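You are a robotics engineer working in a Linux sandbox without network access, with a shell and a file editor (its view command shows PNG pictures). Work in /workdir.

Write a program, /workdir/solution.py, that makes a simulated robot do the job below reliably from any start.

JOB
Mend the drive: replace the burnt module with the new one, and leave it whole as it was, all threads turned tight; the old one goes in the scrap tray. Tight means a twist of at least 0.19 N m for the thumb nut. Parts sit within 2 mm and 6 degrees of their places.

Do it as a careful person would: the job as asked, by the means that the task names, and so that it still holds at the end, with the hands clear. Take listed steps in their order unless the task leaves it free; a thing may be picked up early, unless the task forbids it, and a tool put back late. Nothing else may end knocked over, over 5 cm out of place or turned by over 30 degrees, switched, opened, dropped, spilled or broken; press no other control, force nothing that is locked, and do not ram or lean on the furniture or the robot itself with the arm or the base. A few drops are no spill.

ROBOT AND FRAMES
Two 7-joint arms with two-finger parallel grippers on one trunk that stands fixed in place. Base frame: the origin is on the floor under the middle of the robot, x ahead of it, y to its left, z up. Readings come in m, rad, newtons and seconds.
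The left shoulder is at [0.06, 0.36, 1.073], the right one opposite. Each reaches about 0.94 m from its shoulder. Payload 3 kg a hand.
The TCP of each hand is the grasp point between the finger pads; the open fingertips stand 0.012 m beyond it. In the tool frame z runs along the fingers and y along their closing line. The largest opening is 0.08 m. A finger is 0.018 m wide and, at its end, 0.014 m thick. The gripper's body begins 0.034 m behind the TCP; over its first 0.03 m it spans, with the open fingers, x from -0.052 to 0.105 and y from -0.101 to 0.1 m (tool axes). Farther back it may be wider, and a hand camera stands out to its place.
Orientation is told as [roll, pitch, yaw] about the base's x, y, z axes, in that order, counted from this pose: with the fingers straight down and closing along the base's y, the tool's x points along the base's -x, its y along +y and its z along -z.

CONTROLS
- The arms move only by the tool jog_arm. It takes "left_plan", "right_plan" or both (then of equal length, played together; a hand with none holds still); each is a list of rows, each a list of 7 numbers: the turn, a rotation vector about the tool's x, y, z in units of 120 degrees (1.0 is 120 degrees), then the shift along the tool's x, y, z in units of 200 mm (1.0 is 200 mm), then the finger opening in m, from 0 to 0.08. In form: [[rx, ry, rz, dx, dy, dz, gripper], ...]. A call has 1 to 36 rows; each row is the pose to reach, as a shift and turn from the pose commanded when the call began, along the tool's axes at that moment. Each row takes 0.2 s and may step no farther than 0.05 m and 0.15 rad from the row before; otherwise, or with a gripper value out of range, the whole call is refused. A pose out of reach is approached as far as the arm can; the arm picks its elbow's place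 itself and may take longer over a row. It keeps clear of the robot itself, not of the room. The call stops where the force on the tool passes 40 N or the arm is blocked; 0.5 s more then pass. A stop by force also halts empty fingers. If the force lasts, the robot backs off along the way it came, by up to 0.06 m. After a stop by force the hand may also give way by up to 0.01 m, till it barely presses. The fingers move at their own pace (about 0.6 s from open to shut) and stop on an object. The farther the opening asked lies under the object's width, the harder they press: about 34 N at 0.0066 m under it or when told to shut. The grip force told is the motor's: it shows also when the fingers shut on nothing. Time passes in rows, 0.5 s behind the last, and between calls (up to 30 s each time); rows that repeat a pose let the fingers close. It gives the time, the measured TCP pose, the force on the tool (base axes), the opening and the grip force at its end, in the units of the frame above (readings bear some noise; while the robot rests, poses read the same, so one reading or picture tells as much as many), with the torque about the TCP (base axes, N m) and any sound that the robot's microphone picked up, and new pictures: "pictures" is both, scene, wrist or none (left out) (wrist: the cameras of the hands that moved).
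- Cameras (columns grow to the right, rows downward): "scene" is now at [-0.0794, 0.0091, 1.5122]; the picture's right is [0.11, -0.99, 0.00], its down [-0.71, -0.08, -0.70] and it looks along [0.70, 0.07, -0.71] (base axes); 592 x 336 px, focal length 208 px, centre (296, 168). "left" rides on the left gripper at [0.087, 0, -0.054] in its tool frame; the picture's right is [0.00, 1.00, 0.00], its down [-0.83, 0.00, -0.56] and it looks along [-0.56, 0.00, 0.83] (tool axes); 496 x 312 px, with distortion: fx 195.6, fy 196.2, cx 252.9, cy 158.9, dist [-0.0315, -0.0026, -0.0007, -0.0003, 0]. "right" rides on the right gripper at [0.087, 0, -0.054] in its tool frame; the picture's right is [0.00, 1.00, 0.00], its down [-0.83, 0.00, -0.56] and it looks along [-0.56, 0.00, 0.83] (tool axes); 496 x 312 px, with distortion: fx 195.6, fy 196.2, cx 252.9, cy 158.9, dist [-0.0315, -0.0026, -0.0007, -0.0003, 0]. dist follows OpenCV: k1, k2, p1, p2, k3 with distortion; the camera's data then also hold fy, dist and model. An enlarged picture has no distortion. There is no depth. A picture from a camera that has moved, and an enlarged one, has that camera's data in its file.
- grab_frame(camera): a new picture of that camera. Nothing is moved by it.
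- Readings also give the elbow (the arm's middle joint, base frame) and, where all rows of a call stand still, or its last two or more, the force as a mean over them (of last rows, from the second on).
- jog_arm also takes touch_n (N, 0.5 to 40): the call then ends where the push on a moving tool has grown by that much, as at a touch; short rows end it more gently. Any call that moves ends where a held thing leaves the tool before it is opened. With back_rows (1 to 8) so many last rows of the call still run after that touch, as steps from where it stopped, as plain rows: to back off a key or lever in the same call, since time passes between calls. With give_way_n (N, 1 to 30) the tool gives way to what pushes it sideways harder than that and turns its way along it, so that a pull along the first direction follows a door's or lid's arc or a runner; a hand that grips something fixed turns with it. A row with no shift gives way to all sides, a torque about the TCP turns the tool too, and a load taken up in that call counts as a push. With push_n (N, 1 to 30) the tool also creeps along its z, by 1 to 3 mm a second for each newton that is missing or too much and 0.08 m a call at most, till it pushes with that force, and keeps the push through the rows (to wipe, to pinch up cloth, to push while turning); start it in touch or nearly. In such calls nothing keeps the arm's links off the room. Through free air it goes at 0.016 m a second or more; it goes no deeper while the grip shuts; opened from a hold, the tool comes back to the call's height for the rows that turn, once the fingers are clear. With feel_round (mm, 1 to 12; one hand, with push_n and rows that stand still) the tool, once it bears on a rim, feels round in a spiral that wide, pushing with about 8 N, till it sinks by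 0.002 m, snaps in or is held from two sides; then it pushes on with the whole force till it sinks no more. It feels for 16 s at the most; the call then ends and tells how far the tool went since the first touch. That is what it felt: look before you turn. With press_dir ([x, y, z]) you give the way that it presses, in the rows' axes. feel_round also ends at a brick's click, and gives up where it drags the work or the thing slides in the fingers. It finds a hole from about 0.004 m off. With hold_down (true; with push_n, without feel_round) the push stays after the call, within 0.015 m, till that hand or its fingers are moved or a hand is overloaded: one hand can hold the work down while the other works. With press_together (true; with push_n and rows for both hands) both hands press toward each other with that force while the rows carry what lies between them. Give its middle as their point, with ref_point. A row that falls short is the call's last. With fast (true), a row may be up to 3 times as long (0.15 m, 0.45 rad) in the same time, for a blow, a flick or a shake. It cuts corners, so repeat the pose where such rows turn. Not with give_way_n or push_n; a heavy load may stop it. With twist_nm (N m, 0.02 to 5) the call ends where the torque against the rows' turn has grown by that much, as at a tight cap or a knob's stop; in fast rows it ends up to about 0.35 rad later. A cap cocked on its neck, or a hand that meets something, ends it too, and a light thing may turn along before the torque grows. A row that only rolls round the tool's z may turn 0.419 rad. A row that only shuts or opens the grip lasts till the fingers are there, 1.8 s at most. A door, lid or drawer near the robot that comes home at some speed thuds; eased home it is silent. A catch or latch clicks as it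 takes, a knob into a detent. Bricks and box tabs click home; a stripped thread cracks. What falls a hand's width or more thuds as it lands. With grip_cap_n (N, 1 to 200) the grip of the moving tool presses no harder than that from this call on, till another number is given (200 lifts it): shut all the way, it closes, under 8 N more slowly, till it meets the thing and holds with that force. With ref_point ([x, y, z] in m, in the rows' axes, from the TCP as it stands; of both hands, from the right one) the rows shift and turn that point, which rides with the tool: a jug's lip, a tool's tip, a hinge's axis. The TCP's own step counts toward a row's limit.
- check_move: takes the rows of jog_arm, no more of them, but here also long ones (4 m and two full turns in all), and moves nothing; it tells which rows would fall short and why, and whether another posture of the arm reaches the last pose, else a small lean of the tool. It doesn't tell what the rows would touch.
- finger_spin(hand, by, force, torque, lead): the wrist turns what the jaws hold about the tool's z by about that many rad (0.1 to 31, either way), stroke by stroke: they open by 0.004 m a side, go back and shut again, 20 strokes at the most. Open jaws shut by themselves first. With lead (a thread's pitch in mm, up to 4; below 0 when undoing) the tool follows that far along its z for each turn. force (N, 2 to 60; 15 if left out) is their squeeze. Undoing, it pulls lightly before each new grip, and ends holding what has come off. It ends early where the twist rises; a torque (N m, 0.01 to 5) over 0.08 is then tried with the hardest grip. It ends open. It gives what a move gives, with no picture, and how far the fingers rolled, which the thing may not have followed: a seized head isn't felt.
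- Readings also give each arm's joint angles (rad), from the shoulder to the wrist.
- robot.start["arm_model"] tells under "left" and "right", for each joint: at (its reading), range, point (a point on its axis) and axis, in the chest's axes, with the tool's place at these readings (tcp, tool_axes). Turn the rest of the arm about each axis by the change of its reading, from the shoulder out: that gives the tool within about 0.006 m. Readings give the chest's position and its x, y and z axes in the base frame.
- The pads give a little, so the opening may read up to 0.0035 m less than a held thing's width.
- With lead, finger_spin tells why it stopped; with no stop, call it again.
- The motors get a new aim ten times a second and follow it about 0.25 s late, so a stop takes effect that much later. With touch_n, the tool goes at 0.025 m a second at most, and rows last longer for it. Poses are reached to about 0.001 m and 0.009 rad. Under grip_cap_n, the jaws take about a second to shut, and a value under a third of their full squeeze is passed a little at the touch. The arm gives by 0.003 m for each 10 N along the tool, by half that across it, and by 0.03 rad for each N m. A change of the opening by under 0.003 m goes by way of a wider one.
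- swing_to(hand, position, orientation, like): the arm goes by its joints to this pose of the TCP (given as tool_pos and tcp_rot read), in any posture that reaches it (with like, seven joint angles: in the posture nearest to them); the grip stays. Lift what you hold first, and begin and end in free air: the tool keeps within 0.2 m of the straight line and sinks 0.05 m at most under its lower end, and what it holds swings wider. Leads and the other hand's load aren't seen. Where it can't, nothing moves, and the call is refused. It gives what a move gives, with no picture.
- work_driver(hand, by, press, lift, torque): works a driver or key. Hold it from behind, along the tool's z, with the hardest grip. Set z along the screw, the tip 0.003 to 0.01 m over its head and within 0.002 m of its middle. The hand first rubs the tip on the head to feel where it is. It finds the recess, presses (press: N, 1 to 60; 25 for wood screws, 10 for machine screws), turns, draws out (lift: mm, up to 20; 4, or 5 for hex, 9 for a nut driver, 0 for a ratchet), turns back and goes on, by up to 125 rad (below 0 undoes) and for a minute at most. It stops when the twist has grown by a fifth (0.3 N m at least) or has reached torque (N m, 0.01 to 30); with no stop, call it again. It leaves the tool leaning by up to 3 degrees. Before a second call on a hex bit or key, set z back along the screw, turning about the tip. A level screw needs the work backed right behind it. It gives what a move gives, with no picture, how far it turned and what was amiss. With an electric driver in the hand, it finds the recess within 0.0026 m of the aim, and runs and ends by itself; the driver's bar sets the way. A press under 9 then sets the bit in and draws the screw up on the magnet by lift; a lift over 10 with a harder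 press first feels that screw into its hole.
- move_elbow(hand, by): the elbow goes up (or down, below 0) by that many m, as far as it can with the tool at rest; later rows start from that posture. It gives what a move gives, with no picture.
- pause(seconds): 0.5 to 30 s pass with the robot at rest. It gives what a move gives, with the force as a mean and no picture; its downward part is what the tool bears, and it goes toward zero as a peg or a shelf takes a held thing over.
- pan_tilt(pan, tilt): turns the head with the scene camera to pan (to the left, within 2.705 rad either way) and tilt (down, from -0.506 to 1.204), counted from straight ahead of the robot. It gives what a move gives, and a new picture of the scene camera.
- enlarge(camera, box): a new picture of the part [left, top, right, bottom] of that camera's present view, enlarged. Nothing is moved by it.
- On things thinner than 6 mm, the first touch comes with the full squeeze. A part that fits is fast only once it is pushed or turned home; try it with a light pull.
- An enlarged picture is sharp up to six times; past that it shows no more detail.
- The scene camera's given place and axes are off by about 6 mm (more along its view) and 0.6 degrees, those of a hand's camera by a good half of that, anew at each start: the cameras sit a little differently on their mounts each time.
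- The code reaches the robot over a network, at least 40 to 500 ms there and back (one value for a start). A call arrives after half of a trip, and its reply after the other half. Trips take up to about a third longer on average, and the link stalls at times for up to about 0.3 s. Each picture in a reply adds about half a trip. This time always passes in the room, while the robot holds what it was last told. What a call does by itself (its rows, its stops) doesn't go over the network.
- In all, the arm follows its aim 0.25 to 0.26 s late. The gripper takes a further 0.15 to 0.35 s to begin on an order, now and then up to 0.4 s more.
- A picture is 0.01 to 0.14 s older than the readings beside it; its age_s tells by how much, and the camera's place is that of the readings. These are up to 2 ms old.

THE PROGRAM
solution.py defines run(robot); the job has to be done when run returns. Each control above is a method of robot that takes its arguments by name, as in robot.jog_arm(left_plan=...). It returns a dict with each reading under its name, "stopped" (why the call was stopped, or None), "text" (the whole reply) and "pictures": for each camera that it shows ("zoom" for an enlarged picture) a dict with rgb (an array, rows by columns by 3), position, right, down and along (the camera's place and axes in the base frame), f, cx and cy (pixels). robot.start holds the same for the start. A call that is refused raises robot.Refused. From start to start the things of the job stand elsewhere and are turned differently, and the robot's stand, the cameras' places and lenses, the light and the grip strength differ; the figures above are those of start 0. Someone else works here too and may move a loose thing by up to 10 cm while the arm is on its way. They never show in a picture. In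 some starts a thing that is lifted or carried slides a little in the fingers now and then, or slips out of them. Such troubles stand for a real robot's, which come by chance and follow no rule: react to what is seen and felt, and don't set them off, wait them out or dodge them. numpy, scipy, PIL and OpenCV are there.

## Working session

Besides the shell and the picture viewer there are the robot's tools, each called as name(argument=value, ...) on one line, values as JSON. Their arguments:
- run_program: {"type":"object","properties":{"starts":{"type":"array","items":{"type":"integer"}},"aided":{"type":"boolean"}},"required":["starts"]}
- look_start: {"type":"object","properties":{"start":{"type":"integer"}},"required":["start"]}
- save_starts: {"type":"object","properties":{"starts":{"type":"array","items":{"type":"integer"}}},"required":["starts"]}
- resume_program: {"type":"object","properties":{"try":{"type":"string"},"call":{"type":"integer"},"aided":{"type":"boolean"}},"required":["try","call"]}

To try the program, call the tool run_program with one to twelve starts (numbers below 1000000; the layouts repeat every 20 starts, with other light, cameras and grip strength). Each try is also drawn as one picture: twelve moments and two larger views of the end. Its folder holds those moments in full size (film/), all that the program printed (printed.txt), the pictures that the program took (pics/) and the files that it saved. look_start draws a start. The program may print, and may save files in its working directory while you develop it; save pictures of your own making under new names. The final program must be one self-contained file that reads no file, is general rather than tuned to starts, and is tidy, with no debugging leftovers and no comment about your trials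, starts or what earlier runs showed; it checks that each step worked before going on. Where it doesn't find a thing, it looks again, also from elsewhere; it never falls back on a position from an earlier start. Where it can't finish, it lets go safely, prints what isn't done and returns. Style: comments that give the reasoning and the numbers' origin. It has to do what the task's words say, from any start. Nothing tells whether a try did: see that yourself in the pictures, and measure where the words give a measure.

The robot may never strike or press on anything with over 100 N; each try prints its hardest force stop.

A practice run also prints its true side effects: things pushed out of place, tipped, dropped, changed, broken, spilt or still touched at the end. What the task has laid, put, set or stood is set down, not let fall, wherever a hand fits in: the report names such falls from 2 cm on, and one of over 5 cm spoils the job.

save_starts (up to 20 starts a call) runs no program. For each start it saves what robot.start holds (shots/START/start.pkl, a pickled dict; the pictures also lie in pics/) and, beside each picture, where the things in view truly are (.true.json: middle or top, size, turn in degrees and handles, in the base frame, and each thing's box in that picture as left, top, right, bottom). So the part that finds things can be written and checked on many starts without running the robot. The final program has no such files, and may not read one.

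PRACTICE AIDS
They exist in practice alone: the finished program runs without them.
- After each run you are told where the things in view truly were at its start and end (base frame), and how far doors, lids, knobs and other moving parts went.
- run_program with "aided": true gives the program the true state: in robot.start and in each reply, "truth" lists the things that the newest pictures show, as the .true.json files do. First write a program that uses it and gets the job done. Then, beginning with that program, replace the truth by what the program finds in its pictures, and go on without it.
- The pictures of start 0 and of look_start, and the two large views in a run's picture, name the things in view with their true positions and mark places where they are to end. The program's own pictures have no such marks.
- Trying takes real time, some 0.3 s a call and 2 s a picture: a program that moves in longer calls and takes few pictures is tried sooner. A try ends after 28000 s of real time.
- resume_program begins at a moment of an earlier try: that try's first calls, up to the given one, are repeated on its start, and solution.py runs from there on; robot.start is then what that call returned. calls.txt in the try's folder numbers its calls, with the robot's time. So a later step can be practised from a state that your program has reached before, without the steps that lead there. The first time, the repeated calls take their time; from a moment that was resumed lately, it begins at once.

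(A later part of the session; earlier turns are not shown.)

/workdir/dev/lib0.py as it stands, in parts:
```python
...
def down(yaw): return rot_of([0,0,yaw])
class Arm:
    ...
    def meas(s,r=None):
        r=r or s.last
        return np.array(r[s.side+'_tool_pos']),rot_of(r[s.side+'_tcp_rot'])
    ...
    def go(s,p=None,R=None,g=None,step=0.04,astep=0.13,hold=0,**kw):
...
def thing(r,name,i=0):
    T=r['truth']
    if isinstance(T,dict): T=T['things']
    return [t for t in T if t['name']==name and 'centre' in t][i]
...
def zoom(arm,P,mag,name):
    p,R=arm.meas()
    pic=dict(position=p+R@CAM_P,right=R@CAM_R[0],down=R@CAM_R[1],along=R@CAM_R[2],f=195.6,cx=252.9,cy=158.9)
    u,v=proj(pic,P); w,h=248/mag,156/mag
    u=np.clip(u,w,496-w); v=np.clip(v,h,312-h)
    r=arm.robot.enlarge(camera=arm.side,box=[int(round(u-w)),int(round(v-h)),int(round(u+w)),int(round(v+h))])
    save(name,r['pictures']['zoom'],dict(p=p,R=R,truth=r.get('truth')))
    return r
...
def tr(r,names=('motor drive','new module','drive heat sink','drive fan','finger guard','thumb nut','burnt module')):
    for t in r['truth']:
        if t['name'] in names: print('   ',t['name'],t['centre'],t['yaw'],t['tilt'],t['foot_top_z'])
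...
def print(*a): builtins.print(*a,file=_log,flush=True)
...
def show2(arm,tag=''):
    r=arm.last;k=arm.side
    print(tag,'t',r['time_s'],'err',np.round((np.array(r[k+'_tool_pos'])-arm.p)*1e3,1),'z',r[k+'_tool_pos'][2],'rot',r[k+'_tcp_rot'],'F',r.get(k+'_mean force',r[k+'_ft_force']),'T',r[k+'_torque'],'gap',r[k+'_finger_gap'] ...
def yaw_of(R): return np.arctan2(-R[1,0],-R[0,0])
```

View /workdir/v/a.png

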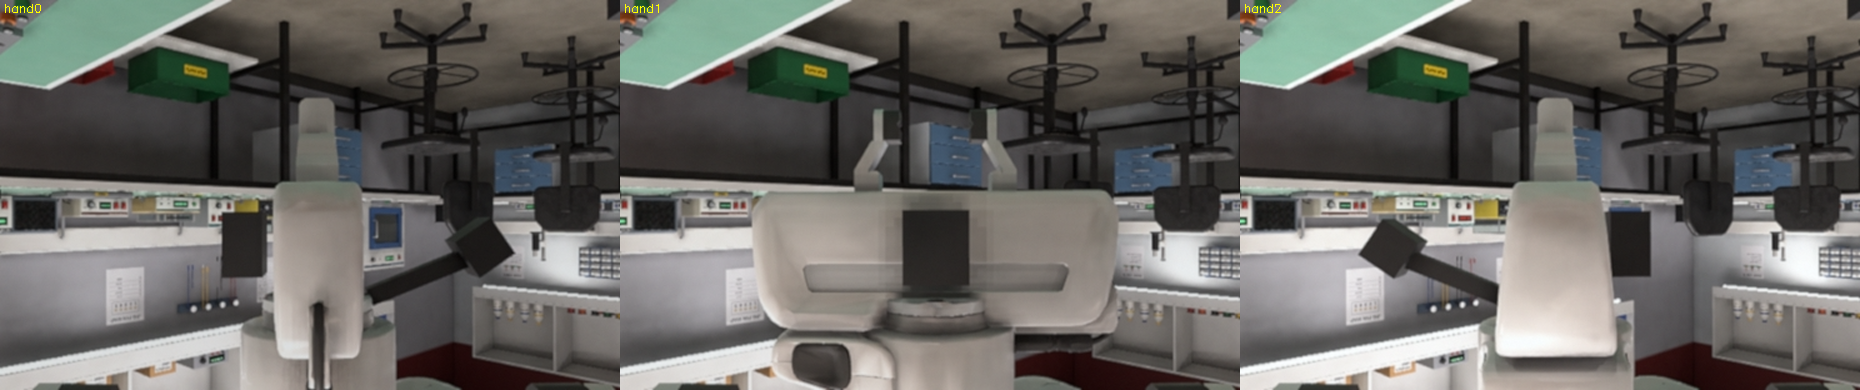

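```bash
cd /workdir; cat > dev/e7.py <<'E'
def fine(L,p,R,n=3,tag=None):
    for k in range(n):
        pm,Rm=L.meas(); e=p-pm; ea=Rot.from_matrix(R@Rm.T).as_rotvec()
        if tag: print(tag,k,np.round(e*1e3,1),np.round(ea*1e3,1),L.last['time_s'])
        L.go(L.p+e,Rot.from_rotvec(ea).as_matrix()@L.R)
    pm,Rm=L.meas(); e=p-pm; ea=Rot.from_matrix(R@Rm.T).as_rotvec()
    if tag: print(tag,n,np.round(e*1e3,1),np.round(ea*1e3,1),L.last['time_s'])
def run(robot):
    L=Arm(robot,'left'); Rr=Arm(robot,'right')
    c=np.array([0.7657,0.139,0.]); yaw=np.radians(-129); u=np.array([np.cos(yaw),np.sin(yaw),0])
    R=down(yaw)
    for k,off in enumerate([[-0.1,0.05,0.88],[0,0,0.9],[-0.15,-0.1,0.86]]):
        p=c+off; L.go(p,R)
        for j in range(3):
            show2(L,'hold'); L.go()
        fine(L,p,R,4,'fine')
    # stud on the camera side (+x of the tool): the hand stands beyond the cap-side stud
    stud=c+u*0.036
    L.go(stud+u*0.04+[0,0,0.86],R,g=0.02)
    for d in (0.012,0.020,0.024,0.027,0.030,0.033):
        L.go(stud+u*d+[0,0,0.803],hold=1); fine(L,stud+u*d+[0,0,0.803],R,1)
        L.go(L.p-[0,0,0.028],step=0.005,touch_n=3)
        p,RR=L.meas(); print('probe',np.round(RR.T@(stud+[0,0,0.8335]-p)*1e3,1),L.last['stopped'] is not None)
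        L.go(stud+u*d+[0,0,0.803])
    L.go(L.p+[0,0,0.06])
    # stud on the other side
    stud=c-u*0.036
    L.go(stud-u*0.0+[0,0,0.86],R,g=0.02)
    stud=c+u*0.036
    for d in (0.022,0.026,0.030,0.034,0.038):
        L.go(stud-u*d+[0,0,0.803],hold=1); fine(L,stud-u*d+[0,0,0.803],R,1)
        L.go(L.p-[0,0,0.016],step=0.005,touch_n=3)
        p,RR=L.meas(); print('probe',np.round(RR.T@(stud+[0,0,0.8335]-p)*1e3,1),L.last['stopped'] is not None)
        L.go(stud-u*d+[0,0,0.803])
    tr(zoom(L,L.p,1.5,'end'))
E
cat dev/lib0.py dev/e7.py > solution.py
```

```text
(no output)
```

resume_program(try="runs/007_start3", call=123, aided=true)

```text
start 3: the program ran to its end; ended at 290 s after 72 calls; force stops 0; side effects: none; picture: runs/010_start3/film.png
truly, at the start (base frame, m): motor drive middle [0.768, 0.138, 0.787], turned -129.0 degrees; new module middle [0.445, 0.008, 0.755], turned -60.0 degrees; drive heat sink middle [0.768, 0.138, 0.786], turned -129.0 degrees; drive fan middle [0.768, 0.138, 0.805], turned -129.0 degrees; finger guard middle [0.768, 0.138, 0.818], turned -129.0 degrees; thumb nut middle [0.791, 0.166, 0.83], turned -129.0 degrees; thumb nut middle [0.746, 0.11, 0.83], turned -129.0 degrees; scrap tray top [0.558, -0.093, 0.744], turned 166.0 degrees; scrap tray middle [0.558, -0.093, 0.752], turned 166.0 degrees; spares plate middle [0.445, 0.008, 0.744], turned -150.0 degrees; motor drive leaflet middle [0.798, -0.119, 0.873], turned -135.0 degrees
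truly, at the end (base frame, m): motor drive middle [0.766, 0.139, 0.787], turned -129.0 degrees; new module middle [0.445, 0.008, 0.755], turned -60.0 degrees; drive heat sink middle [0.748, 0.33, 0.752], turned -45.0 degrees; drive fan middle [0.688, 0.272, 0.747], turned -45.0 degrees; finger guard middle [0.633, 0.216, 0.745], turned -45.0 degrees; thumb nut middle [0.544, 0.127, 0.747], turned -132.0 degrees; thumb nut middle [0.583, 0.166, 0.747], turned -138.0 degrees; burnt module middle [0.766, 0.14, 0.767], turned -129.0 degrees; scrap tray top [0.558, -0.093, 0.744], turned 166.0 degrees; mini reel middle [0.919, 0.285, 0.793], turned -135.0 degrees; motor drive leaflet middle [0.798, -0.119, 0.873], turned -135.0 degrees; reel stand middle [0.933, 0.343, 0.751], turned -135.0 degrees; scrap tray middle [0.558, -0.093, 0.752], turned 166.0 degrees; spares plate middle [0.445, 0.008, 0.744], turned -150.0 degrees; feeder bank middle [1.055, 0.479, 0.751], turned -135.0 degrees
```

```bash
cd /workdir; grep -v STOPPED runs/010_start3/log.txt | sed 's/ F .*//' | cut -c1-200
```

```text
hold t 221.7 err [-0.1 -0.3  0.6] z 0.8806 rot [0.002, 0.002, -2.248]
hold t 222.4 err [-0.1 -0.3  0.7] z 0.8807 rot [-0.002, 0.0, -2.25]
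hold t 223.2 err [-0.1 -0.3  0.6] z 0.8806 rot [-0.002, 0.0, -2.25]
fine 0 [ 0.   0.3 -0.6] [-1.3 -1.6 -1.5] 223.9
fine 1 [ 0.   0.3 -0.6] [-1.3 -1.6 -1.5] 224.7
fine 2 [ 0.3 -0.6  0.6] [-1.3 -1.6 -1.5] 225.5
fine 3 [-0.3  0.  -0.8] [2.9 6.7 3.5] 226.2
fine 4 [ 0.4 -0.3  0.8] [ 3.9 -3.1 -5.5] 227.0
hold t 228.2 err [ 0.2 -1.4 -0.5] z 0.8995 rot [-0.004, -0.007, -2.246]
hold t 228.9 err [ 0.  -2.1 -0.6] z 0.8994 rot [0.0, -0.005, -2.246]
hold t 229.7 err [-0.1 -2.1 -0.6] z 0.8994 rot [0.0, -0.005, -2.246]
fine 0 [0.1 2.1 0.6] [ 3.9 -3.1 -5.5] 230.4
fine 1 [ 0.7 -0.3  0.1] [-5.4  4.4  3.5] 231.2
fine 2 [-0.7 -0.4  0.1] [ 3.9 -3.2  3.5] 232.0
fine 3 [-0.2 -1.3 -1.6] [-1.1  3.4 -3.5] 232.7
fine 4 [-0.1  0.1  0.8] [-1.1  3.4 -3.5] 233.5
hold t 235.1 err [-1.   0.9  0.9] z 0.8609 rot [0.004, 0.005, -2.248]
hold t 235.8 err [-1.3  0.4  1. ] z 0.861 rot [0.002, 0.003, -2.248]
hold t 236.6 err [-1.3  0.4  0.9] z 0.8609 rot [0.002, 0.003, -2.248]
fine 0 [ 1.3 -0.4 -1. ] [-1.1  3.4 -3.5] 237.4
fine 1 [-0.6  0.4  0.4] [-1.5 -6.5  7.5] 238.2
fine 2 [-0.6  0.4  0. ] [-1.6  1.3 -3.5] 238.9
fine 3 [-0.3  0.  -0.1] [ 7.5  2.9 -3.5] 239.7
fine 4 [ 0.8  0.6 -0.2] [-1.1  3.4 -3.5] 240.4
probe [ 12.6  -0.7 -34.5] True
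probe [ 20.6  -0.6 -49.3] True
probe [ 24.2  -0.6 -49.3] True
probe [ 29.2   0.6 -54.4] True
probe [ 29.8  -0.8 -55.2] True
probe [ 32.1  -0.5 -58.7] False
probe [-21.8   0.4 -47.1] True
probe [-26.4  -0.6 -45.5] False
probe [-30.   -0.1 -45.1] True
probe [-33.6  -1.  -44.9] True
probe [-37.5  -0.4 -44.9] True
    motor drive [0.766, 0.139, 0.787] -129.0 0 [0.74, 0.833]
    new module [0.445, 0.008, 0.755] -60.0 0 [0.748, 0.762]
    drive heat sink [0.748, 0.33, 0.752] -45.0 0 [0.74, 0.764]
    drive fan [0.688, 0.272, 0.747] -45.0 0 [0.74, 0.755]
    finger guard [0.633, 0.216, 0.745] -45.0 0 [0.74, 0.75]
    thumb nut [0.544, 0.127, 0.747] -132.0 0 [0.74, 0.755]
    thumb nut [0.583, 0.166, 0.747] -138.0 0 [0.74, 0.755]
    burnt module [0.766, 0.14, 0.767] -129.0 0 [0.76, 0.774]
```

```bash
cd /workdir; cat > dev/e8.py <<'E'
def ln(L,tag,p0,R0_):
    pm,Rm=L.meas()
    print(tag,'cmd',np.round((L.p-p0)*1e3,1),'err',np.round((pm-L.p)*1e3,1),np.round(Rot.from_matrix(Rm@L.R.T).as_rotvec()*1e3),L.last['left_joint angles'],L.last['time_s'])
def run(robot):
    L=Arm(robot,'left'); Rr=Arm(robot,'right')
    R=down(-2.0); p0=np.array([0.7,0.15,0.95])
    L.go(p0,R); ln(L,'start',p0,R)
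    for k in range(10): L.go(L.p+[0,0.0003,0]); ln(L,'y+',p0,R)
    for k in range(6): L.go(L.p-[0,0.0003,0]); ln(L,'y-',p0,R)
    for k in range(8): L.go(L.p-[0,0,0.002]); ln(L,'z-',p0,R)
    for k in range(5): L.go(L.p-[0,0,0.01],step=0.0025); ln(L,'z- slow',p0,R)
    for k in range(3): L.go(L.p-[0,0,0.005],step=0.005,touch_n=5); ln(L,'z- touch',p0,R)
    for k in range(3):
        L.go(p0+[-0.1,0.1,0]); ln(L,'far',p0,R); L.go(p0); ln(L,'back',p0,R)
    for k in range(3):
        L.go(p0+[-0.1,0.1,0],hold=2); ln(L,'farh',p0,R); L.go(p0,hold=2); ln(L,'backh',p0,R)
E
cat dev/lib0.py dev/e8.py > solution.py
```

```text
(no output)
```

run_program(starts=[3])

```text
start 3: the program ran to its end; ended at 54 s after 45 calls; force stops 0; side effects: none; picture: runs/011_start3/film.png
truly, at the start (base frame, m): motor drive middle [0.768, 0.138, 0.787], turned -129.0 degrees; new module middle [0.445, 0.008, 0.755], turned -60.0 degrees; drive heat sink middle [0.768, 0.138, 0.786], turned -129.0 degrees; drive fan middle [0.768, 0.138, 0.805], turned -129.0 degrees; finger guard middle [0.768, 0.138, 0.818], turned -129.0 degrees; thumb nut middle [0.791, 0.166, 0.83], turned -129.0 degrees; thumb nut middle [0.746, 0.11, 0.83], turned -129.0 degrees; scrap tray top [0.558, -0.093, 0.744], turned 166.0 degrees; scrap tray middle [0.558, -0.093, 0.752], turned 166.0 degrees; spares plate middle [0.445, 0.008, 0.744], turned -150.0 degrees; motor drive leaflet middle [0.798, -0.119, 0.873], turned -135.0 degrees
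truly, at the end (base frame, m): motor drive middle [0.768, 0.138, 0.787], turned -129.0 degrees; new module middle [0.445, 0.008, 0.755], turned -60.0 degrees; drive heat sink middle [0.768, 0.138, 0.786], turned -129.0 degrees; drive fan middle [0.768, 0.138, 0.805], turned -129.0 degrees; finger guard middle [0.768, 0.138, 0.818], turned -129.0 degrees; thumb nut middle [0.791, 0.166, 0.83], turned -129.0 degrees; thumb nut middle [0.746, 0.11, 0.83], turned -129.0 degrees; scrap tray top [0.558, -0.093, 0.744], turned 166.0 degrees; mini reel middle [0.919, 0.285, 0.793], turned -135.0 degrees; motor drive leaflet middle [0.798, -0.119, 0.873], turned -135.0 degrees; mini reel middle [0.943, 0.309, 0.793], turned -135.0 degrees; placer nozzle middle [0.868, 0.371, 0.769], turned -135.0 degrees; scrap tray middle [0.558, -0.093, 0.752], turned 166.0 degrees; spares plate middle [0.445, 0.008, 0.744], turned -150.0 degrees; mini reel middle [0.967, 0.333, 0.793], turned -135.0 degrees; reel stand middle [0.933, 0.343, 0.751], turned -135.0 degrees
```

```bash
cd /workdir; cat runs/011_start3/log.txt
```

```text
start cmd [0. 0. 0.] err [-0.3 -0.2  0.7] [ 3.  2. -1.] [0.147, 0.51, 0.199, 1.679, -0.12, 0.967, -1.613] 3.7
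y+ cmd [0.  0.3 0. ] err [ 0.4 -0.2 -0.1] [1. 2. 2.] [0.147, 0.511, 0.199, 1.679, -0.119, 0.965, -1.609] 4.7
y+ cmd [0.  0.6 0. ] err [ 0.4 -0.6 -0.3] [1. 2. 2.] [0.147, 0.511, 0.199, 1.681, -0.119, 0.963, -1.609] 5.4
y+ cmd [0.  0.9 0. ] err [-0.3  0.1 -0.4] [1. 2. 2.] [0.145, 0.51, 0.199, 1.682, -0.119, 0.963, -1.611] 6.4
y+ cmd [0.  1.2 0. ] err [ 1.  -0.1 -0.2] [1. 2. 2.] [0.145, 0.513, 0.199, 1.677, -0.119, 0.965, -1.611] 7.2
y+ cmd [0.  1.5 0. ] err [ 0.9 -0.4 -0.5] [1. 2. 2.] [0.145, 0.513, 0.199, 1.677, -0.119, 0.965, -1.611] 7.9
y+ cmd [0.  1.8 0. ] err [ 1.   0.3 -0.6] [1. 2. 2.] [0.143, 0.511, 0.199, 1.679, -0.119, 0.963, -1.613] 8.7
y+ cmd [0.  2.1 0. ] err [0.4 0.8 0.4] [1. 2. 2.] [0.141, 0.508, 0.199, 1.684, -0.119, 0.963, -1.614] 9.4
y+ cmd [0.  2.4 0. ] err [0.3 0.3 0.5] [1. 2. 2.] [0.143, 0.508, 0.199, 1.682, -0.119, 0.963, -1.614] 10.2
y+ cmd [0.  2.7 0. ] err [0.3 0.  0.5] [1. 2. 2.] [0.143, 0.508, 0.199, 1.682, -0.119, 0.963, -1.614] 10.9
y+ cmd [0. 3. 0.] err [ 0.3 -0.3  0.5] [1. 2. 2.] [0.143, 0.508, 0.199, 1.682, -0.119, 0.963, -1.614] 11.7
y- cmd [0.  2.7 0. ] err [0.3 0.  0.5] [1. 2. 2.] [0.143, 0.508, 0.199, 1.682, -0.119, 0.963, -1.614] 12.5
y- cmd [0.  2.4 0. ] err [0.3 0.3 0.5] [1. 2. 2.] [0.143, 0.508, 0.199, 1.682, -0.119, 0.963, -1.614] 13.2
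y- cmd [0.  2.1 0. ] err [0.3 0.6 0.5] [1. 2. 2.] [0.143, 0.508, 0.199, 1.682, -0.119, 0.963, -1.614] 14.0
y- cmd [0.  1.8 0. ] err [ 0.4 -0.2  0.5] [1. 2. 2.] [0.143, 0.51, 0.199, 1.681, -0.119, 0.965, -1.613] 14.8
y- cmd [0.  1.5 0. ] err [0.4 0.1 0.3] [1. 2. 2.] [0.143, 0.51, 0.199, 1.681, -0.119, 0.965, -1.613] 15.5
y- cmd [0.  1.2 0. ] err [ 0.3 -0.5  0.2] [1. 2. 2.] [0.145, 0.51, 0.199, 1.679, -0.119, 0.965, -1.611] 16.3
z- cmd [ 0.   1.2 -2. ] err [-0.8 -0.6  0.7] [1. 2. 2.] [0.145, 0.51, 0.199, 1.684, -0.119, 0.96, -1.609] 17.1
z- cmd [ 0.   1.2 -4. ] err [-0.5 -0.4  0.8] [1. 2. 2.] [0.145, 0.513, 0.199, 1.686, -0.12, 0.956, -1.609] 17.8
z- cmd [ 0.   1.2 -6. ] err [-0.2 -0.4  0.6] [1. 2. 2.] [0.145, 0.515, 0.199, 1.686, -0.12, 0.953, -1.609] 18.6
z- cmd [ 0.   1.2 -8. ] err [-0.3 -0.3  0.8] [1. 2. 2.] [0.145, 0.518, 0.199, 1.688, -0.122, 0.949, -1.609] 19.3
z- cmd [  0.    1.2 -10. ] err [-0.4 -0.5  0.6] [1. 2. 2.] [0.145, 0.52, 0.199, 1.689, -0.122, 0.944, -1.607] 20.1
z- cmd [  0.    1.2 -12. ] err [-0.4 -0.3  0.4] [1. 2. 2.] [0.145, 0.524, 0.197, 1.691, -0.124, 0.941, -1.607] 20.9
z- cmd [  0.    1.2 -14. ] err [-0.6  0.9  0.2] [1. 2. 2.] [0.145, 0.525, 0.197, 1.695, -0.124, 0.935, -1.609] 21.6
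z- cmd [  0.    1.2 -16. ] err [-0.4 -0.3  0.2] [1. 2. 2.] [0.145, 0.529, 0.197, 1.693, -0.124, 0.934, -1.607] 22.4
z- slow cmd [  0.    1.2 -26. ] err [0.5 0.2 0.3] [1. 2. 2.] [0.147, 0.545, 0.195, 1.696, -0.129, 0.915, -1.606] 23.9
z- slow cmd [  0.    1.2 -36. ] err [-0.4  0.   0.1] [1. 2. 2.] [0.147, 0.557, 0.194, 1.703, -0.133, 0.895, -1.602] 25.5
z- slow cmd [  0.    1.2 -46. ] err [ 0.7 -1.1  0. ] [1. 2. 2.] [0.15, 0.576, 0.192, 1.702, -0.136, 0.878, -1.599] 27.1
z- slow cmd [  0.    1.2 -56. ] err [-0.3  0.1 -0.1] [1. 2. 2.] [0.148, 0.59, 0.19, 1.709, -0.141, 0.859, -1.597] 28.6
z- slow cmd [  0.    1.2 -66. ] err [0.1 0.  0. ] [1. 2. 2.] [0.15, 0.606, 0.188, 1.709, -0.145, 0.843, -1.595] 30.2
z- touch cmd [  0.    1.2 -71. ] err [-0.1  1.1  0.3] [1. 2. 2.] [0.15, 0.613, 0.187, 1.712, -0.147, 0.834, -1.595] 31.1
z- touch cmd [  0.    1.2 -76. ] err [0.1 0.9 0.5] [1. 2. 2.] [0.15, 0.621, 0.187, 1.712, -0.148, 0.824, -1.595] 32.1
z- touch cmd [  0.    1.2 -81. ] err [ 0.3 -0.3  0.1] [3. 1. 2.] [0.154, 0.632, 0.185, 1.709, -0.152, 0.817, -1.592] 33.1
far cmd [-100.  100.    0.] err [-1.   0.9 -0.1] [-1. -2.  2.] [-0.007, 0.166, 0.209, 2.197, -0.049, 0.78, -1.765] 34.6
back cmd [0. 0. 0.] err [ 0.  -0.1  0.1] [4. 4. 3.] [0.124, 0.515, 0.227, 1.676, -0.136, 0.97, -1.599] 36.0
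far cmd [-100.  100.    0.] err [-0.4  0.3  0. ] [-1. -2.  2.] [-0.021, 0.168, 0.223, 2.196, -0.052, 0.78, -1.763] 37.3
back cmd [0. 0. 0.] err [-0.1 -0.6  0.9] [4. 4. 3.] [0.113, 0.515, 0.239, 1.676, -0.143, 0.974, -1.593] 38.7
far cmd [-100.  100.    0.] err [-1.4 -0.3  0. ] [-1. -2.  1.] [-0.031, 0.166, 0.237, 2.199, -0.054, 0.778, -1.758] 40.1
back cmd [0. 0. 0.] err [-0.7  1.7  0.1] [1. 2. 2.] [0.133, 0.506, 0.211, 1.686, -0.126, 0.963, -1.607] 42.3
farh cmd [-100.  100.    0.] err [ 2.6 -0.2 -1.7] [1. 2. 2.] [0.0, 0.18, 0.204, 2.182, -0.054, 0.785, -1.761] 44.8
backh cmd [0. 0. 0.] err [-1.3 -0.9  0.4] [1. 2. 2.] [0.126, 0.51, 0.223, 1.684, -0.133, 0.965, -1.599] 46.5
farh cmd [-100.  100.    0.] err [ 1.8  0.5 -0.1] [1. 2. 2.] [-0.016, 0.176, 0.218, 2.185, -0.054, 0.787, -1.759] 48.3
backh cmd [0. 0. 0.] err [0.2 0.9 1. ] [1. 2. 2.] [0.113, 0.511, 0.236, 1.679, -0.14, 0.969, -1.599] 50.1
farh cmd [-100.  100.    0.] err [0.9 1.6 0.4] [3. 1. 2.] [-0.03, 0.173, 0.232, 2.187, -0.058, 0.787, -1.761] 51.8
backh cmd [0. 0. 0.] err [ 2.8 -1.1  0.6] [3. 1. 2.] [0.106, 0.524, 0.246, 1.665, -0.15, 0.974, -1.592] 53.6
```

```bash
cd /workdir; cat > dev/e9.py <<'E'
def st(L,tag):
    r=L.robot.grab_frame(camera='left'); p,R=L.meas()
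    T=[t for t in r['truth'] if t['name']=='new module']
    s=''
    if T: s=(np.round(R.T@(np.array(T[0]['centre'])-p)*1e3).tolist(),round(T[0]['yaw']-np.degrees(yaw_of(R))),T[0]['tilt'],T[0]['centre'])
    print(tag,L.last['time_s'],'gap',L.last['left_finger_gap'],s,L.last['stopped'],[l for l in L.last['text'].split('\n') if 'heard' in l])
    return r
def run(robot):
    L=Arm(robot,'left'); Rr=Arm(robot,'right')
    D=thing(robot.start,'motor drive'); c=np.array(D['centre'])
    M=thing(robot.start,'new module'); m=np.array(M['centre'])
    print('start',M['centre'],M['yaw'])
    Rr.go([0.35,-0.40,1.15])
    for k in range(2):
        L.go(m+[0,0,0.1],down(np.radians(M['yaw'])),g=0.06)
        r=st(L,'above'); M=thing(r,'new module'); m=np.array(M['centre'])
        L.go([m[0],m[1],m[2]+0.007],down(np.radians(M['yaw'])),step=0.03); L.go(g=0); st(L,'grip')
        L.go(L.p+[0,0,0.11],step=0.02); st(L,'lift')
        p=L.p.copy()
        L.go([c[0]-0.05,c[1],0.9]); st(L,'carry')
        L.go(p); st(L,'back')
        L.go([m[0],m[1],m[2]+0.01],step=0.03); L.go(g=0.06); st(L,'put')
E
cat dev/lib0.py dev/e9.py > solution.py
```

```text
(no output)
```

run_program(starts=[21,22,24,25,26,27,28,29,30,31,32,33], aided=true)

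```text
start 21: the program ran to its end; ended at 32 s after 29 calls; force stops 0; side effects: none; picture: runs/012_start21/film.png
truly, at the start (base frame, m): motor drive middle [0.649, 0.241, 0.787], turned -163.0 degrees; new module middle [0.38, 0.078, 0.755], turned -38.0 degrees; drive heat sink middle [0.649, 0.241, 0.786], turned -163.0 degrees; drive fan middle [0.649, 0.241, 0.805], turned -163.0 degrees; finger guard middle [0.649, 0.241, 0.818], turned -163.0 degrees; thumb nut middle [0.683, 0.251, 0.83], turned -163.0 degrees; thumb nut middle [0.615, 0.23, 0.83], turned -163.0 degrees; scrap tray top [0.617, 0.023, 0.744], turned -25.0 degrees; spares plate middle [0.38, 0.078, 0.744], turned -128.0 degrees; scrap tray middle [0.617, 0.023, 0.752], turned -25.0 degrees
truly, at the end (base frame, m): motor drive middle [0.649, 0.241, 0.787], turned -163.0 degrees; new module middle [0.38, 0.077, 0.755], turned -38.0 degrees; drive heat sink middle [0.649, 0.241, 0.786], turned -163.0 degrees; drive fan middle [0.649, 0.241, 0.805], turned -163.0 degrees; finger guard middle [0.649, 0.241, 0.818], turned -163.0 degrees; thumb nut middle [0.683, 0.251, 0.83], turned -163.0 degrees; thumb nut middle [0.615, 0.23, 0.83], turned -163.0 degrees; burnt module middle [0.649, 0.241, 0.767], turned -163.0 degrees; scrap tray top [0.617, 0.023, 0.744], turned -25.0 degrees; spares plate middle [0.38, 0.078, 0.744], turned -128.0 degrees; scrap tray middle [0.617, 0.023, 0.752], turned -25.0 degrees; motor drive leaflet middle [0.798, -0.049, 0.873], turned -135.0 degrees

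start 22: the program ran to its end; ended at 35 s after 29 calls; force stops 0; side effects: none; picture: runs/012_start22/film.png
truly, at the start (base frame, m): motor drive middle [0.66, 0.194, 0.787], turned -119.0 degrees; new module middle [0.415, 0.03, 0.755], turned -27.0 degrees; drive heat sink middle [0.66, 0.193, 0.786], turned -119.0 degrees; drive fan middle [0.66, 0.193, 0.805], turned -119.0 degrees; finger guard middle [0.66, 0.194, 0.818], turned -119.0 degrees; thumb nut middle [0.677, 0.225, 0.83], turned -119.0 degrees; thumb nut middle [0.643, 0.162, 0.83], turned -119.0 degrees; scrap tray top [0.53, -0.049, 0.744], turned -135.0 degrees; scrap tray middle [0.53, -0.049, 0.752], turned -135.0 degrees; motor drive leaflet middle [0.814, -0.012, 0.873], turned -136.0 degrees; spares plate middle [0.415, 0.03, 0.744], turned -117.0 degrees
truly, at the end (base frame, m): motor drive middle [0.66, 0.194, 0.787], turned -119.0 degrees; new module middle [0.413, 0.028, 0.755], turned -27.0 degrees; drive heat sink middle [0.66, 0.193, 0.786], turned -119.0 degrees; drive fan middle [0.66, 0.193, 0.805], turned -119.0 degrees; finger guard middle [0.66, 0.194, 0.818], turned -119.0 degrees; thumb nut middle [0.677, 0.225, 0.83], turned -119.0 degrees; thumb nut middle [0.643, 0.162, 0.83], turned -119.0 degrees; scrap tray top [0.53, -0.049, 0.744], turned -135.0 degrees; spares plate middle [0.415, 0.03, 0.744], turned -117.0 degrees; scrap tray middle [0.53, -0.049, 0.752], turned -135.0 degrees; motor drive leaflet middle [0.814, -0.012, 0.873], turned -136.0 degrees

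start 24: the program ran to its end; ended at 34 s after 29 calls; force stops 0; side effects: none; picture: runs/012_start24/film.png
truly, at the start (base frame, m): motor drive middle [0.663, 0.245, 0.787], turned -129.0 degrees; new module middle [0.35, 0.107, 0.755], turned -57.0 degrees; drive heat sink middle [0.663, 0.245, 0.786], turned -129.0 degrees; drive fan middle [0.663, 0.245, 0.805], turned -129.0 degrees; finger guard middle [0.663, 0.245, 0.818], turned -129.0 degrees; thumb nut middle [0.686, 0.273, 0.83], turned -129.0 degrees; thumb nut middle [0.64, 0.217, 0.83], turned -129.0 degrees; burnt module middle [0.663, 0.245, 0.767], turned -129.0 degrees; scrap tray top [0.575, -0.011, 0.744], turned -77.0 degrees; scrap tray middle [0.575, -0.011, 0.752], turned -77.0 degrees; motor drive leaflet middle [0.798, -0.049, 0.873], turned -135.0 degrees; spares plate middle [0.35, 0.107, 0.744], turned -147.0 degrees
truly, at the end (base frame, m): motor drive middle [0.663, 0.245, 0.787], turned -129.0 degrees; new module middle [0.348, 0.107, 0.755], turned -57.0 degrees; drive heat sink middle [0.663, 0.245, 0.786], turned -129.0 degrees; drive fan middle [0.663, 0.245, 0.805], turned -129.0 degrees; finger guard middle [0.663, 0.245, 0.818], turned -129.0 degrees; thumb nut middle [0.686, 0.273, 0.83], turned -129.0 degrees; thumb nut middle [0.64, 0.217, 0.83], turned -129.0 degrees; scrap tray top [0.575, -0.011, 0.744], turned -77.0 degrees; spares plate middle [0.35, 0.107, 0.744], turned -147.0 degrees; scrap tray middle [0.575, -0.011, 0.752], turned -77.0 degrees

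start 25: the program ran to its end; ended at 32 s after 29 calls; force stops 0; side effects: none; picture: runs/012_start25/film.png
truly, at the start (base frame, m): motor drive middle [0.745, 0.137, 0.787], turned -90.0 degrees; new module middle [0.505, -0.022, 0.755], turned -41.0 degrees; drive heat sink middle [0.745, 0.137, 0.786], turned -90.0 degrees; drive fan middle [0.745, 0.137, 0.805], turned -90.0 degrees; finger guard middle [0.745, 0.137, 0.818], turned -90.0 degrees; thumb nut middle [0.745, 0.173, 0.83], turned -90.0 degrees; thumb nut middle [0.745, 0.101, 0.83], turned -90.0 degrees; burnt module middle [0.745, 0.137, 0.767], turned -90.0 degrees; scrap tray top [0.601, -0.12, 0.744], turned -135.0 degrees; scrap tray middle [0.601, -0.12, 0.752], turned -135.0 degrees; motor drive leaflet middle [0.874, -0.086, 0.873], turned -134.0 degrees; spares plate middle [0.505, -0.022, 0.744], turned -131.0 degrees
truly, at the end (base frame, m): motor drive middle [0.745, 0.137, 0.787], turned -90.0 degrees; new module middle [0.573, 0.036, 0.747], turned -41.0 degrees; drive heat sink middle [0.745, 0.137, 0.786], turned -90.0 degrees; drive fan middle [0.745, 0.137, 0.805], turned -90.0 degrees; finger guard middle [0.745, 0.137, 0.818], turned -90.0 degrees; thumb nut middle [0.745, 0.173, 0.83], turned -90.0 degrees; thumb nut middle [0.745, 0.101, 0.83], turned -90.0 degrees; burnt module middle [0.745, 0.137, 0.767], turned -90.0 degrees; scrap tray top [0.601, -0.12, 0.744], turned -135.0 degrees; spares plate middle [0.506, -0.022, 0.744], turned -132.0 degrees; scrap tray middle [0.601, -0.12, 0.752], turned -135.0 degrees; motor drive leaflet middle [0.874, -0.086, 0.873], turned -134.0 degrees

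start 26: the program ran to its end; ended at 34 s after 29 calls; force stops 0; side effects: none; picture: runs/012_start26/film.png
truly, at the start (base frame, m): motor drive middle [0.667, 0.054, 0.787], turned -160.0 degrees; new module middle [0.523, -0.071, 0.755], turned -32.0 degrees; drive heat sink middle [0.667, 0.054, 0.786], turned -160.0 degrees; drive fan middle [0.667, 0.054, 0.805], turned -160.0 degrees; finger guard middle [0.667, 0.054, 0.818], turned -160.0 degrees; thumb nut middle [0.701, 0.066, 0.83], turned -160.0 degrees; thumb nut middle [0.633, 0.041, 0.83], turned -160.0 degrees; scrap tray top [0.601, -0.191, 0.744], turned -135.0 degrees; scrap tray middle [0.601, -0.191, 0.752], turned -135.0 degrees; spares plate middle [0.523, -0.071, 0.744], turned -122.0 degrees; motor drive leaflet middle [0.88, -0.172, 0.873], turned -137.0 degrees
truly, at the end (base frame, m): motor drive middle [0.667, 0.054, 0.787], turned -160.0 degrees; new module middle [0.524, -0.069, 0.755], turned -32.0 degrees; drive heat sink middle [0.667, 0.054, 0.786], turned -160.0 degrees; finger guard middle [0.667, 0.054, 0.818], turned -160.0 degrees; burnt module middle [0.667, 0.054, 0.767], turned -160.0 degrees; scrap tray top [0.601, -0.191, 0.744], turned -135.0 degrees; spares plate middle [0.523, -0.071, 0.744], turned -122.0 degrees; scrap tray middle [0.601, -0.191, 0.752], turned -135.0 degrees; motor drive leaflet middle [0.88, -0.172, 0.873], turned -137.0 degrees

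start 27: the program ran to its end; ended at 43 s after 29 calls; force stops 1, the hardest at 40 N; side effects: none; picture: runs/012_start27/film.png
truly, at the start (base frame, m): motor drive middle [0.641, 0.216, 0.787], turned -133.0 degrees; new module middle [0.394, 0.021, 0.755], turned -50.0 degrees; drive heat sink middle [0.641, 0.216, 0.786], turned -133.0 degrees; drive fan middle [0.641, 0.216, 0.805], turned -133.0 degrees; finger guard middle [0.641, 0.216, 0.818], turned -133.0 degrees; thumb nut middle [0.665, 0.242, 0.83], turned -133.0 degrees; thumb nut middle [0.616, 0.19, 0.83], turned -133.0 degrees; scrap tray top [0.527, -0.084, 0.744], turned -148.0 degrees; spares plate middle [0.394, 0.021, 0.744], turned -140.0 degrees; scrap tray middle [0.527, -0.084, 0.752], turned -148.0 degrees
truly, at the end (base frame, m): motor drive middle [0.641, 0.216, 0.787], turned -133.0 degrees; new module middle [0.493, 0.138, 0.747], turned -79.0 degrees; drive heat sink middle [0.641, 0.216, 0.786], turned -133.0 degrees; drive fan middle [0.641, 0.216, 0.805], turned -133.0 degrees; finger guard middle [0.641, 0.216, 0.818], turned -133.0 degrees; thumb nut middle [0.665, 0.242, 0.83], turned -133.0 degrees; scrap tray top [0.527, -0.084, 0.744], turned -148.0 degrees; spares plate middle [0.395, 0.021, 0.744], turned -140.0 degrees; scrap tray middle [0.527, -0.084, 0.752], turned -148.0 degrees; motor drive leaflet middle [0.808, -0.059, 0.873], turned -134.0 degrees; placer nozzle middle [0.868, 0.371, 0.769], turned -135.0 degrees

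start 28: the program ran to its end; ended at 31 s after 29 calls; force stops 0; side effects: none; picture: runs/012_start28/film.png
truly, at the start (base frame, m): motor drive middle [0.77, 0.065, 0.787], turned -123.0 degrees; new module middle [0.488, -0.151, 0.755], turned -44.0 degrees; drive heat sink middle [0.77, 0.065, 0.786], turned -123.0 degrees; drive fan middle [0.77, 0.065, 0.805], turned -123.0 degrees; finger guard middle [0.77, 0.065, 0.818], turned -123.0 degrees; thumb nut middle [0.79, 0.095, 0.83], turned -123.0 degrees; thumb nut middle [0.75, 0.035, 0.83], turned -123.0 degrees; scrap tray top [0.614, -0.187, 0.744], turned 66.0 degrees; spares plate middle [0.488, -0.151, 0.744], turned -134.0 degrees; scrap tray middle [0.614, -0.187, 0.752], turned 66.0 degrees
truly, at the end (base frame, m): motor drive middle [0.77, 0.065, 0.787], turned -123.0 degrees; new module middle [0.49, -0.152, 0.755], turned -44.0 degrees; scrap tray top [0.614, -0.187, 0.744], turned 66.0 degrees; spares plate middle [0.489, -0.15, 0.744], turned -134.0 degrees; scrap tray middle [0.614, -0.187, 0.752], turned 66.0 degrees; motor drive leaflet middle [0.833, -0.225, 0.873], turned -135.0 degrees

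start 29: the program ran to its end; ended at 29 s after 29 calls; force stops 0; side effects: none; picture: runs/012_start29/film.png
truly, at the start (base frame, m): motor drive middle [0.703, 0.079, 0.787], turned -150.0 degrees; new module middle [0.437, -0.018, 0.755], turned -57.0 degrees; drive heat sink middle [0.703, 0.079, 0.786], turned -150.0 degrees; drive fan middle [0.703, 0.079, 0.805], turned -150.0 degrees; finger guard middle [0.703, 0.079, 0.818], turned -150.0 degrees; thumb nut middle [0.734, 0.097, 0.83], turned -150.0 degrees; thumb nut middle [0.672, 0.06, 0.83], turned -150.0 degrees; scrap tray top [0.546, -0.086, 0.744], turned 171.0 degrees; motor drive leaflet middle [0.747, -0.146, 0.873], turned -135.0 degrees; scrap tray middle [0.546, -0.086, 0.752], turned 171.0 degrees; spares plate middle [0.437, -0.018, 0.744], turned -147.0 degrees; placer nozzle middle [0.868, 0.371, 0.769], turned -135.0 degrees; mini reel middle [0.919, 0.285, 0.793], turned -135.0 degrees; placer nozzle middle [0.904, 0.408, 0.769], turned -135.0 degrees; mini reel middle [0.943, 0.309, 0.793], turned -135.0 degrees; reel stand middle [0.933, 0.343, 0.751], turned -135.0 degrees
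truly, at the end (base frame, m): motor drive middle [0.703, 0.079, 0.787], turned -150.0 degrees; new module middle [0.437, -0.017, 0.755], turned -57.0 degrees; drive heat sink middle [0.703, 0.079, 0.786], turned -150.0 degrees; drive fan middle [0.703, 0.079, 0.805], turned -150.0 degrees; finger guard middle [0.703, 0.079, 0.818], turned -150.0 degrees; thumb nut middle [0.734, 0.097, 0.83], turned -150.0 degrees; thumb nut middle [0.672, 0.06, 0.83], turned -150.0 degrees; scrap tray top [0.546, -0.086, 0.744], turned 171.0 degrees; spares plate middle [0.437, -0.019, 0.744], turned -147.0 degrees; scrap tray middle [0.546, -0.086, 0.752], turned 171.0 degrees; motor drive leaflet middle [0.747, -0.146, 0.873], turned -135.0 degrees

start 30: the program ran to its end; ended at 38 s after 29 calls; force stops 0; side effects: none; picture: runs/012_start30/film.png
truly, at the start (base frame, m): motor drive middle [0.701, 0.069, 0.787], turned -134.0 degrees; new module middle [0.439, -0.028, 0.755], turned -44.0 degrees; drive heat sink middle [0.701, 0.069, 0.786], turned -134.0 degrees; drive fan middle [0.701, 0.069, 0.805], turned -134.0 degrees; finger guard middle [0.701, 0.069, 0.818], turned -134.0 degrees; thumb nut middle [0.726, 0.095, 0.83], turned -134.0 degrees; thumb nut middle [0.677, 0.043, 0.83], turned -134.0 degrees; burnt module middle [0.701, 0.069, 0.767], turned -134.0 degrees; scrap tray top [0.601, -0.12, 0.744], turned -135.0 degrees; scrap tray middle [0.601, -0.12, 0.752], turned -135.0 degrees; motor drive leaflet middle [0.84, -0.134, 0.873], turned -135.0 degrees; spares plate middle [0.439, -0.028, 0.744], turned -134.0 degrees
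truly, at the end (base frame, m): motor drive middle [0.701, 0.069, 0.787], turned -134.0 degrees; new module middle [0.442, -0.031, 0.755], turned -44.0 degrees; drive heat sink middle [0.701, 0.069, 0.786], turned -134.0 degrees; drive fan middle [0.701, 0.069, 0.805], turned -134.0 degrees; finger guard middle [0.701, 0.069, 0.818], turned -134.0 degrees; thumb nut middle [0.726, 0.095, 0.83], turned -134.0 degrees; thumb nut middle [0.677, 0.043, 0.83], turned -134.0 degrees; scrap tray top [0.601, -0.12, 0.744], turned -135.0 degrees; spares plate middle [0.439, -0.028, 0.744], turned -134.0 degrees; scrap tray middle [0.601, -0.12, 0.752], turned -135.0 degrees; motor drive leaflet middle [0.84, -0.134, 0.873], turned -135.0 degrees

start 31: the program ran to its end; ended at 46 s after 29 calls; force stops 0; side effects: none; picture: runs/012_start31/film.png
truly, at the start (base frame, m): motor drive middle [0.597, 0.07, 0.787], turned -163.0 degrees; new module middle [0.355, -0.074, 0.755], turned -54.0 degrees; drive heat sink middle [0.597, 0.07, 0.786], turned -163.0 degrees; drive fan middle [0.597, 0.07, 0.805], turned -163.0 degrees; finger guard middle [0.597, 0.07, 0.818], turned -163.0 degrees; thumb nut middle [0.632, 0.081, 0.83], turned -163.0 degrees; thumb nut middle [0.563, 0.059, 0.83], turned -163.0 degrees; scrap tray top [0.561, -0.139, 0.744], turned -13.0 degrees; motor drive leaflet middle [0.832, -0.15, 0.873], turned -133.0 degrees; scrap tray middle [0.561, -0.139, 0.752], turned -13.0 degrees; placer nozzle middle [0.868, 0.301, 0.769], turned -135.0 degrees; mini reel middle [0.919, 0.214, 0.793], turned -135.0 degrees; placer nozzle middle [0.904, 0.337, 0.769], turned -135.0 degrees; mini reel middle [0.943, 0.238, 0.793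], turned -135.0 degrees; reel stand middle [0.933, 0.272, 0.751], turned -135.0 degrees; mini reel middle [0.967, 0.262, 0.793], turned -135.0 degrees
truly, at the end (base frame, m): motor drive middle [0.597, 0.07, 0.787], turned -163.0 degrees; new module middle [0.356, -0.076, 0.755], turned -54.0 degrees; drive heat sink middle [0.597, 0.07, 0.786], turned -163.0 degrees; drive fan middle [0.597, 0.07, 0.805], turned -163.0 degrees; finger guard middle [0.597, 0.07, 0.818], turned -163.0 degrees; thumb nut middle [0.632, 0.081, 0.83], turned -163.0 degrees; thumb nut middle [0.563, 0.059, 0.83], turned -163.0 degrees; scrap tray top [0.561, -0.139, 0.744], turned -13.0 degrees; spares plate middle [0.355, -0.074, 0.744], turned -144.0 degrees; scrap tray middle [0.561, -0.139, 0.752], turned -13.0 degrees

start 32: the program ran to its end; ended at 34 s after 29 calls; force stops 0; side effects: none; picture: runs/012_start32/film.png
truly, at the start (base frame, m): motor drive middle [0.743, 0.097, 0.787], turned -120.0 degrees; new module middle [0.44, -0.056, 0.755], turned -47.0 degrees; drive heat sink middle [0.743, 0.097, 0.786], turned -120.0 degrees; drive fan middle [0.743, 0.097, 0.805], turned -120.0 degrees; finger guard middle [0.743, 0.097, 0.818], turned -120.0 degrees; thumb nut middle [0.761, 0.128, 0.83], turned -120.0 degrees; thumb nut middle [0.725, 0.066, 0.83], turned -120.0 degrees; scrap tray top [0.53, -0.191, 0.744], turned -135.0 degrees; scrap tray middle [0.53, -0.191, 0.752], turned -135.0 degrees; motor drive leaflet middle [0.807, -0.182, 0.873], turned -134.0 degrees; spares plate middle [0.44, -0.056, 0.744], turned -137.0 degrees
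truly, at the end (base frame, m): motor drive middle [0.743, 0.097, 0.787], turned -120.0 degrees; new module middle [0.438, -0.057, 0.755], turned -47.0 degrees; drive heat sink middle [0.743, 0.097, 0.786], turned -120.0 degrees; drive fan middle [0.743, 0.097, 0.805], turned -120.0 degrees; finger guard middle [0.743, 0.097, 0.818], turned -120.0 degrees; thumb nut middle [0.761, 0.128, 0.83], turned -120.0 degrees; thumb nut middle [0.725, 0.066, 0.83], turned -120.0 degrees; scrap tray top [0.53, -0.191, 0.744], turned -135.0 degrees; spares plate middle [0.44, -0.056, 0.744], turned -137.0 degrees; scrap tray middle [0.53, -0.191, 0.752], turned -135.0 degrees; motor drive leaflet middle [0.807, -0.182, 0.873], turned -134.0 degrees

start 33: the program ran to its end; ended at 38 s after 29 calls; force stops 0; side effects: none; picture: runs/012_start33/film.png
truly, at the start (base frame, m): motor drive middle [0.637, 0.193, 0.787], turned -87.0 degrees; new module middle [0.416, -0.018, 0.755], turned -36.0 degrees; drive heat sink middle [0.637, 0.193, 0.786], turned -87.0 degrees; drive fan middle [0.637, 0.193, 0.805], turned -87.0 degrees; finger guard middle [0.637, 0.193, 0.818], turned -87.0 degrees; thumb nut middle [0.635, 0.229, 0.83], turned -87.0 degrees; thumb nut middle [0.639, 0.157, 0.83], turned -87.0 degrees; scrap tray top [0.53, -0.12, 0.744], turned -135.0 degrees; scrap tray middle [0.53, -0.12, 0.752], turned -135.0 degrees; spares plate middle [0.416, -0.018, 0.744], turned -126.0 degrees; motor drive leaflet middle [0.824, -0.078, 0.873], turned -136.0 degrees
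truly, at the end (base frame, m): motor drive middle [0.637, 0.193, 0.787], turned -87.0 degrees; new module middle [0.419, -0.017, 0.755], turned -36.0 degrees; drive heat sink middle [0.637, 0.193, 0.786], turned -87.0 degrees; drive fan middle [0.637, 0.193, 0.805], turned -87.0 degrees; finger guard middle [0.637, 0.193, 0.818], turned -87.0 degrees; thumb nut middle [0.635, 0.229, 0.83], turned -87.0 degrees; thumb nut middle [0.639, 0.157, 0.83], turned -87.0 degrees; scrap tray top [0.53, -0.12, 0.744], turned -135.0 degrees; spares plate middle [0.416, -0.018, 0.744], turned -126.0 degrees; scrap tray middle [0.53, -0.12, 0.752], turned -135.0 degrees; motor drive leaflet middle [0.824, -0.078, 0.873], turned -136.0 degrees
```

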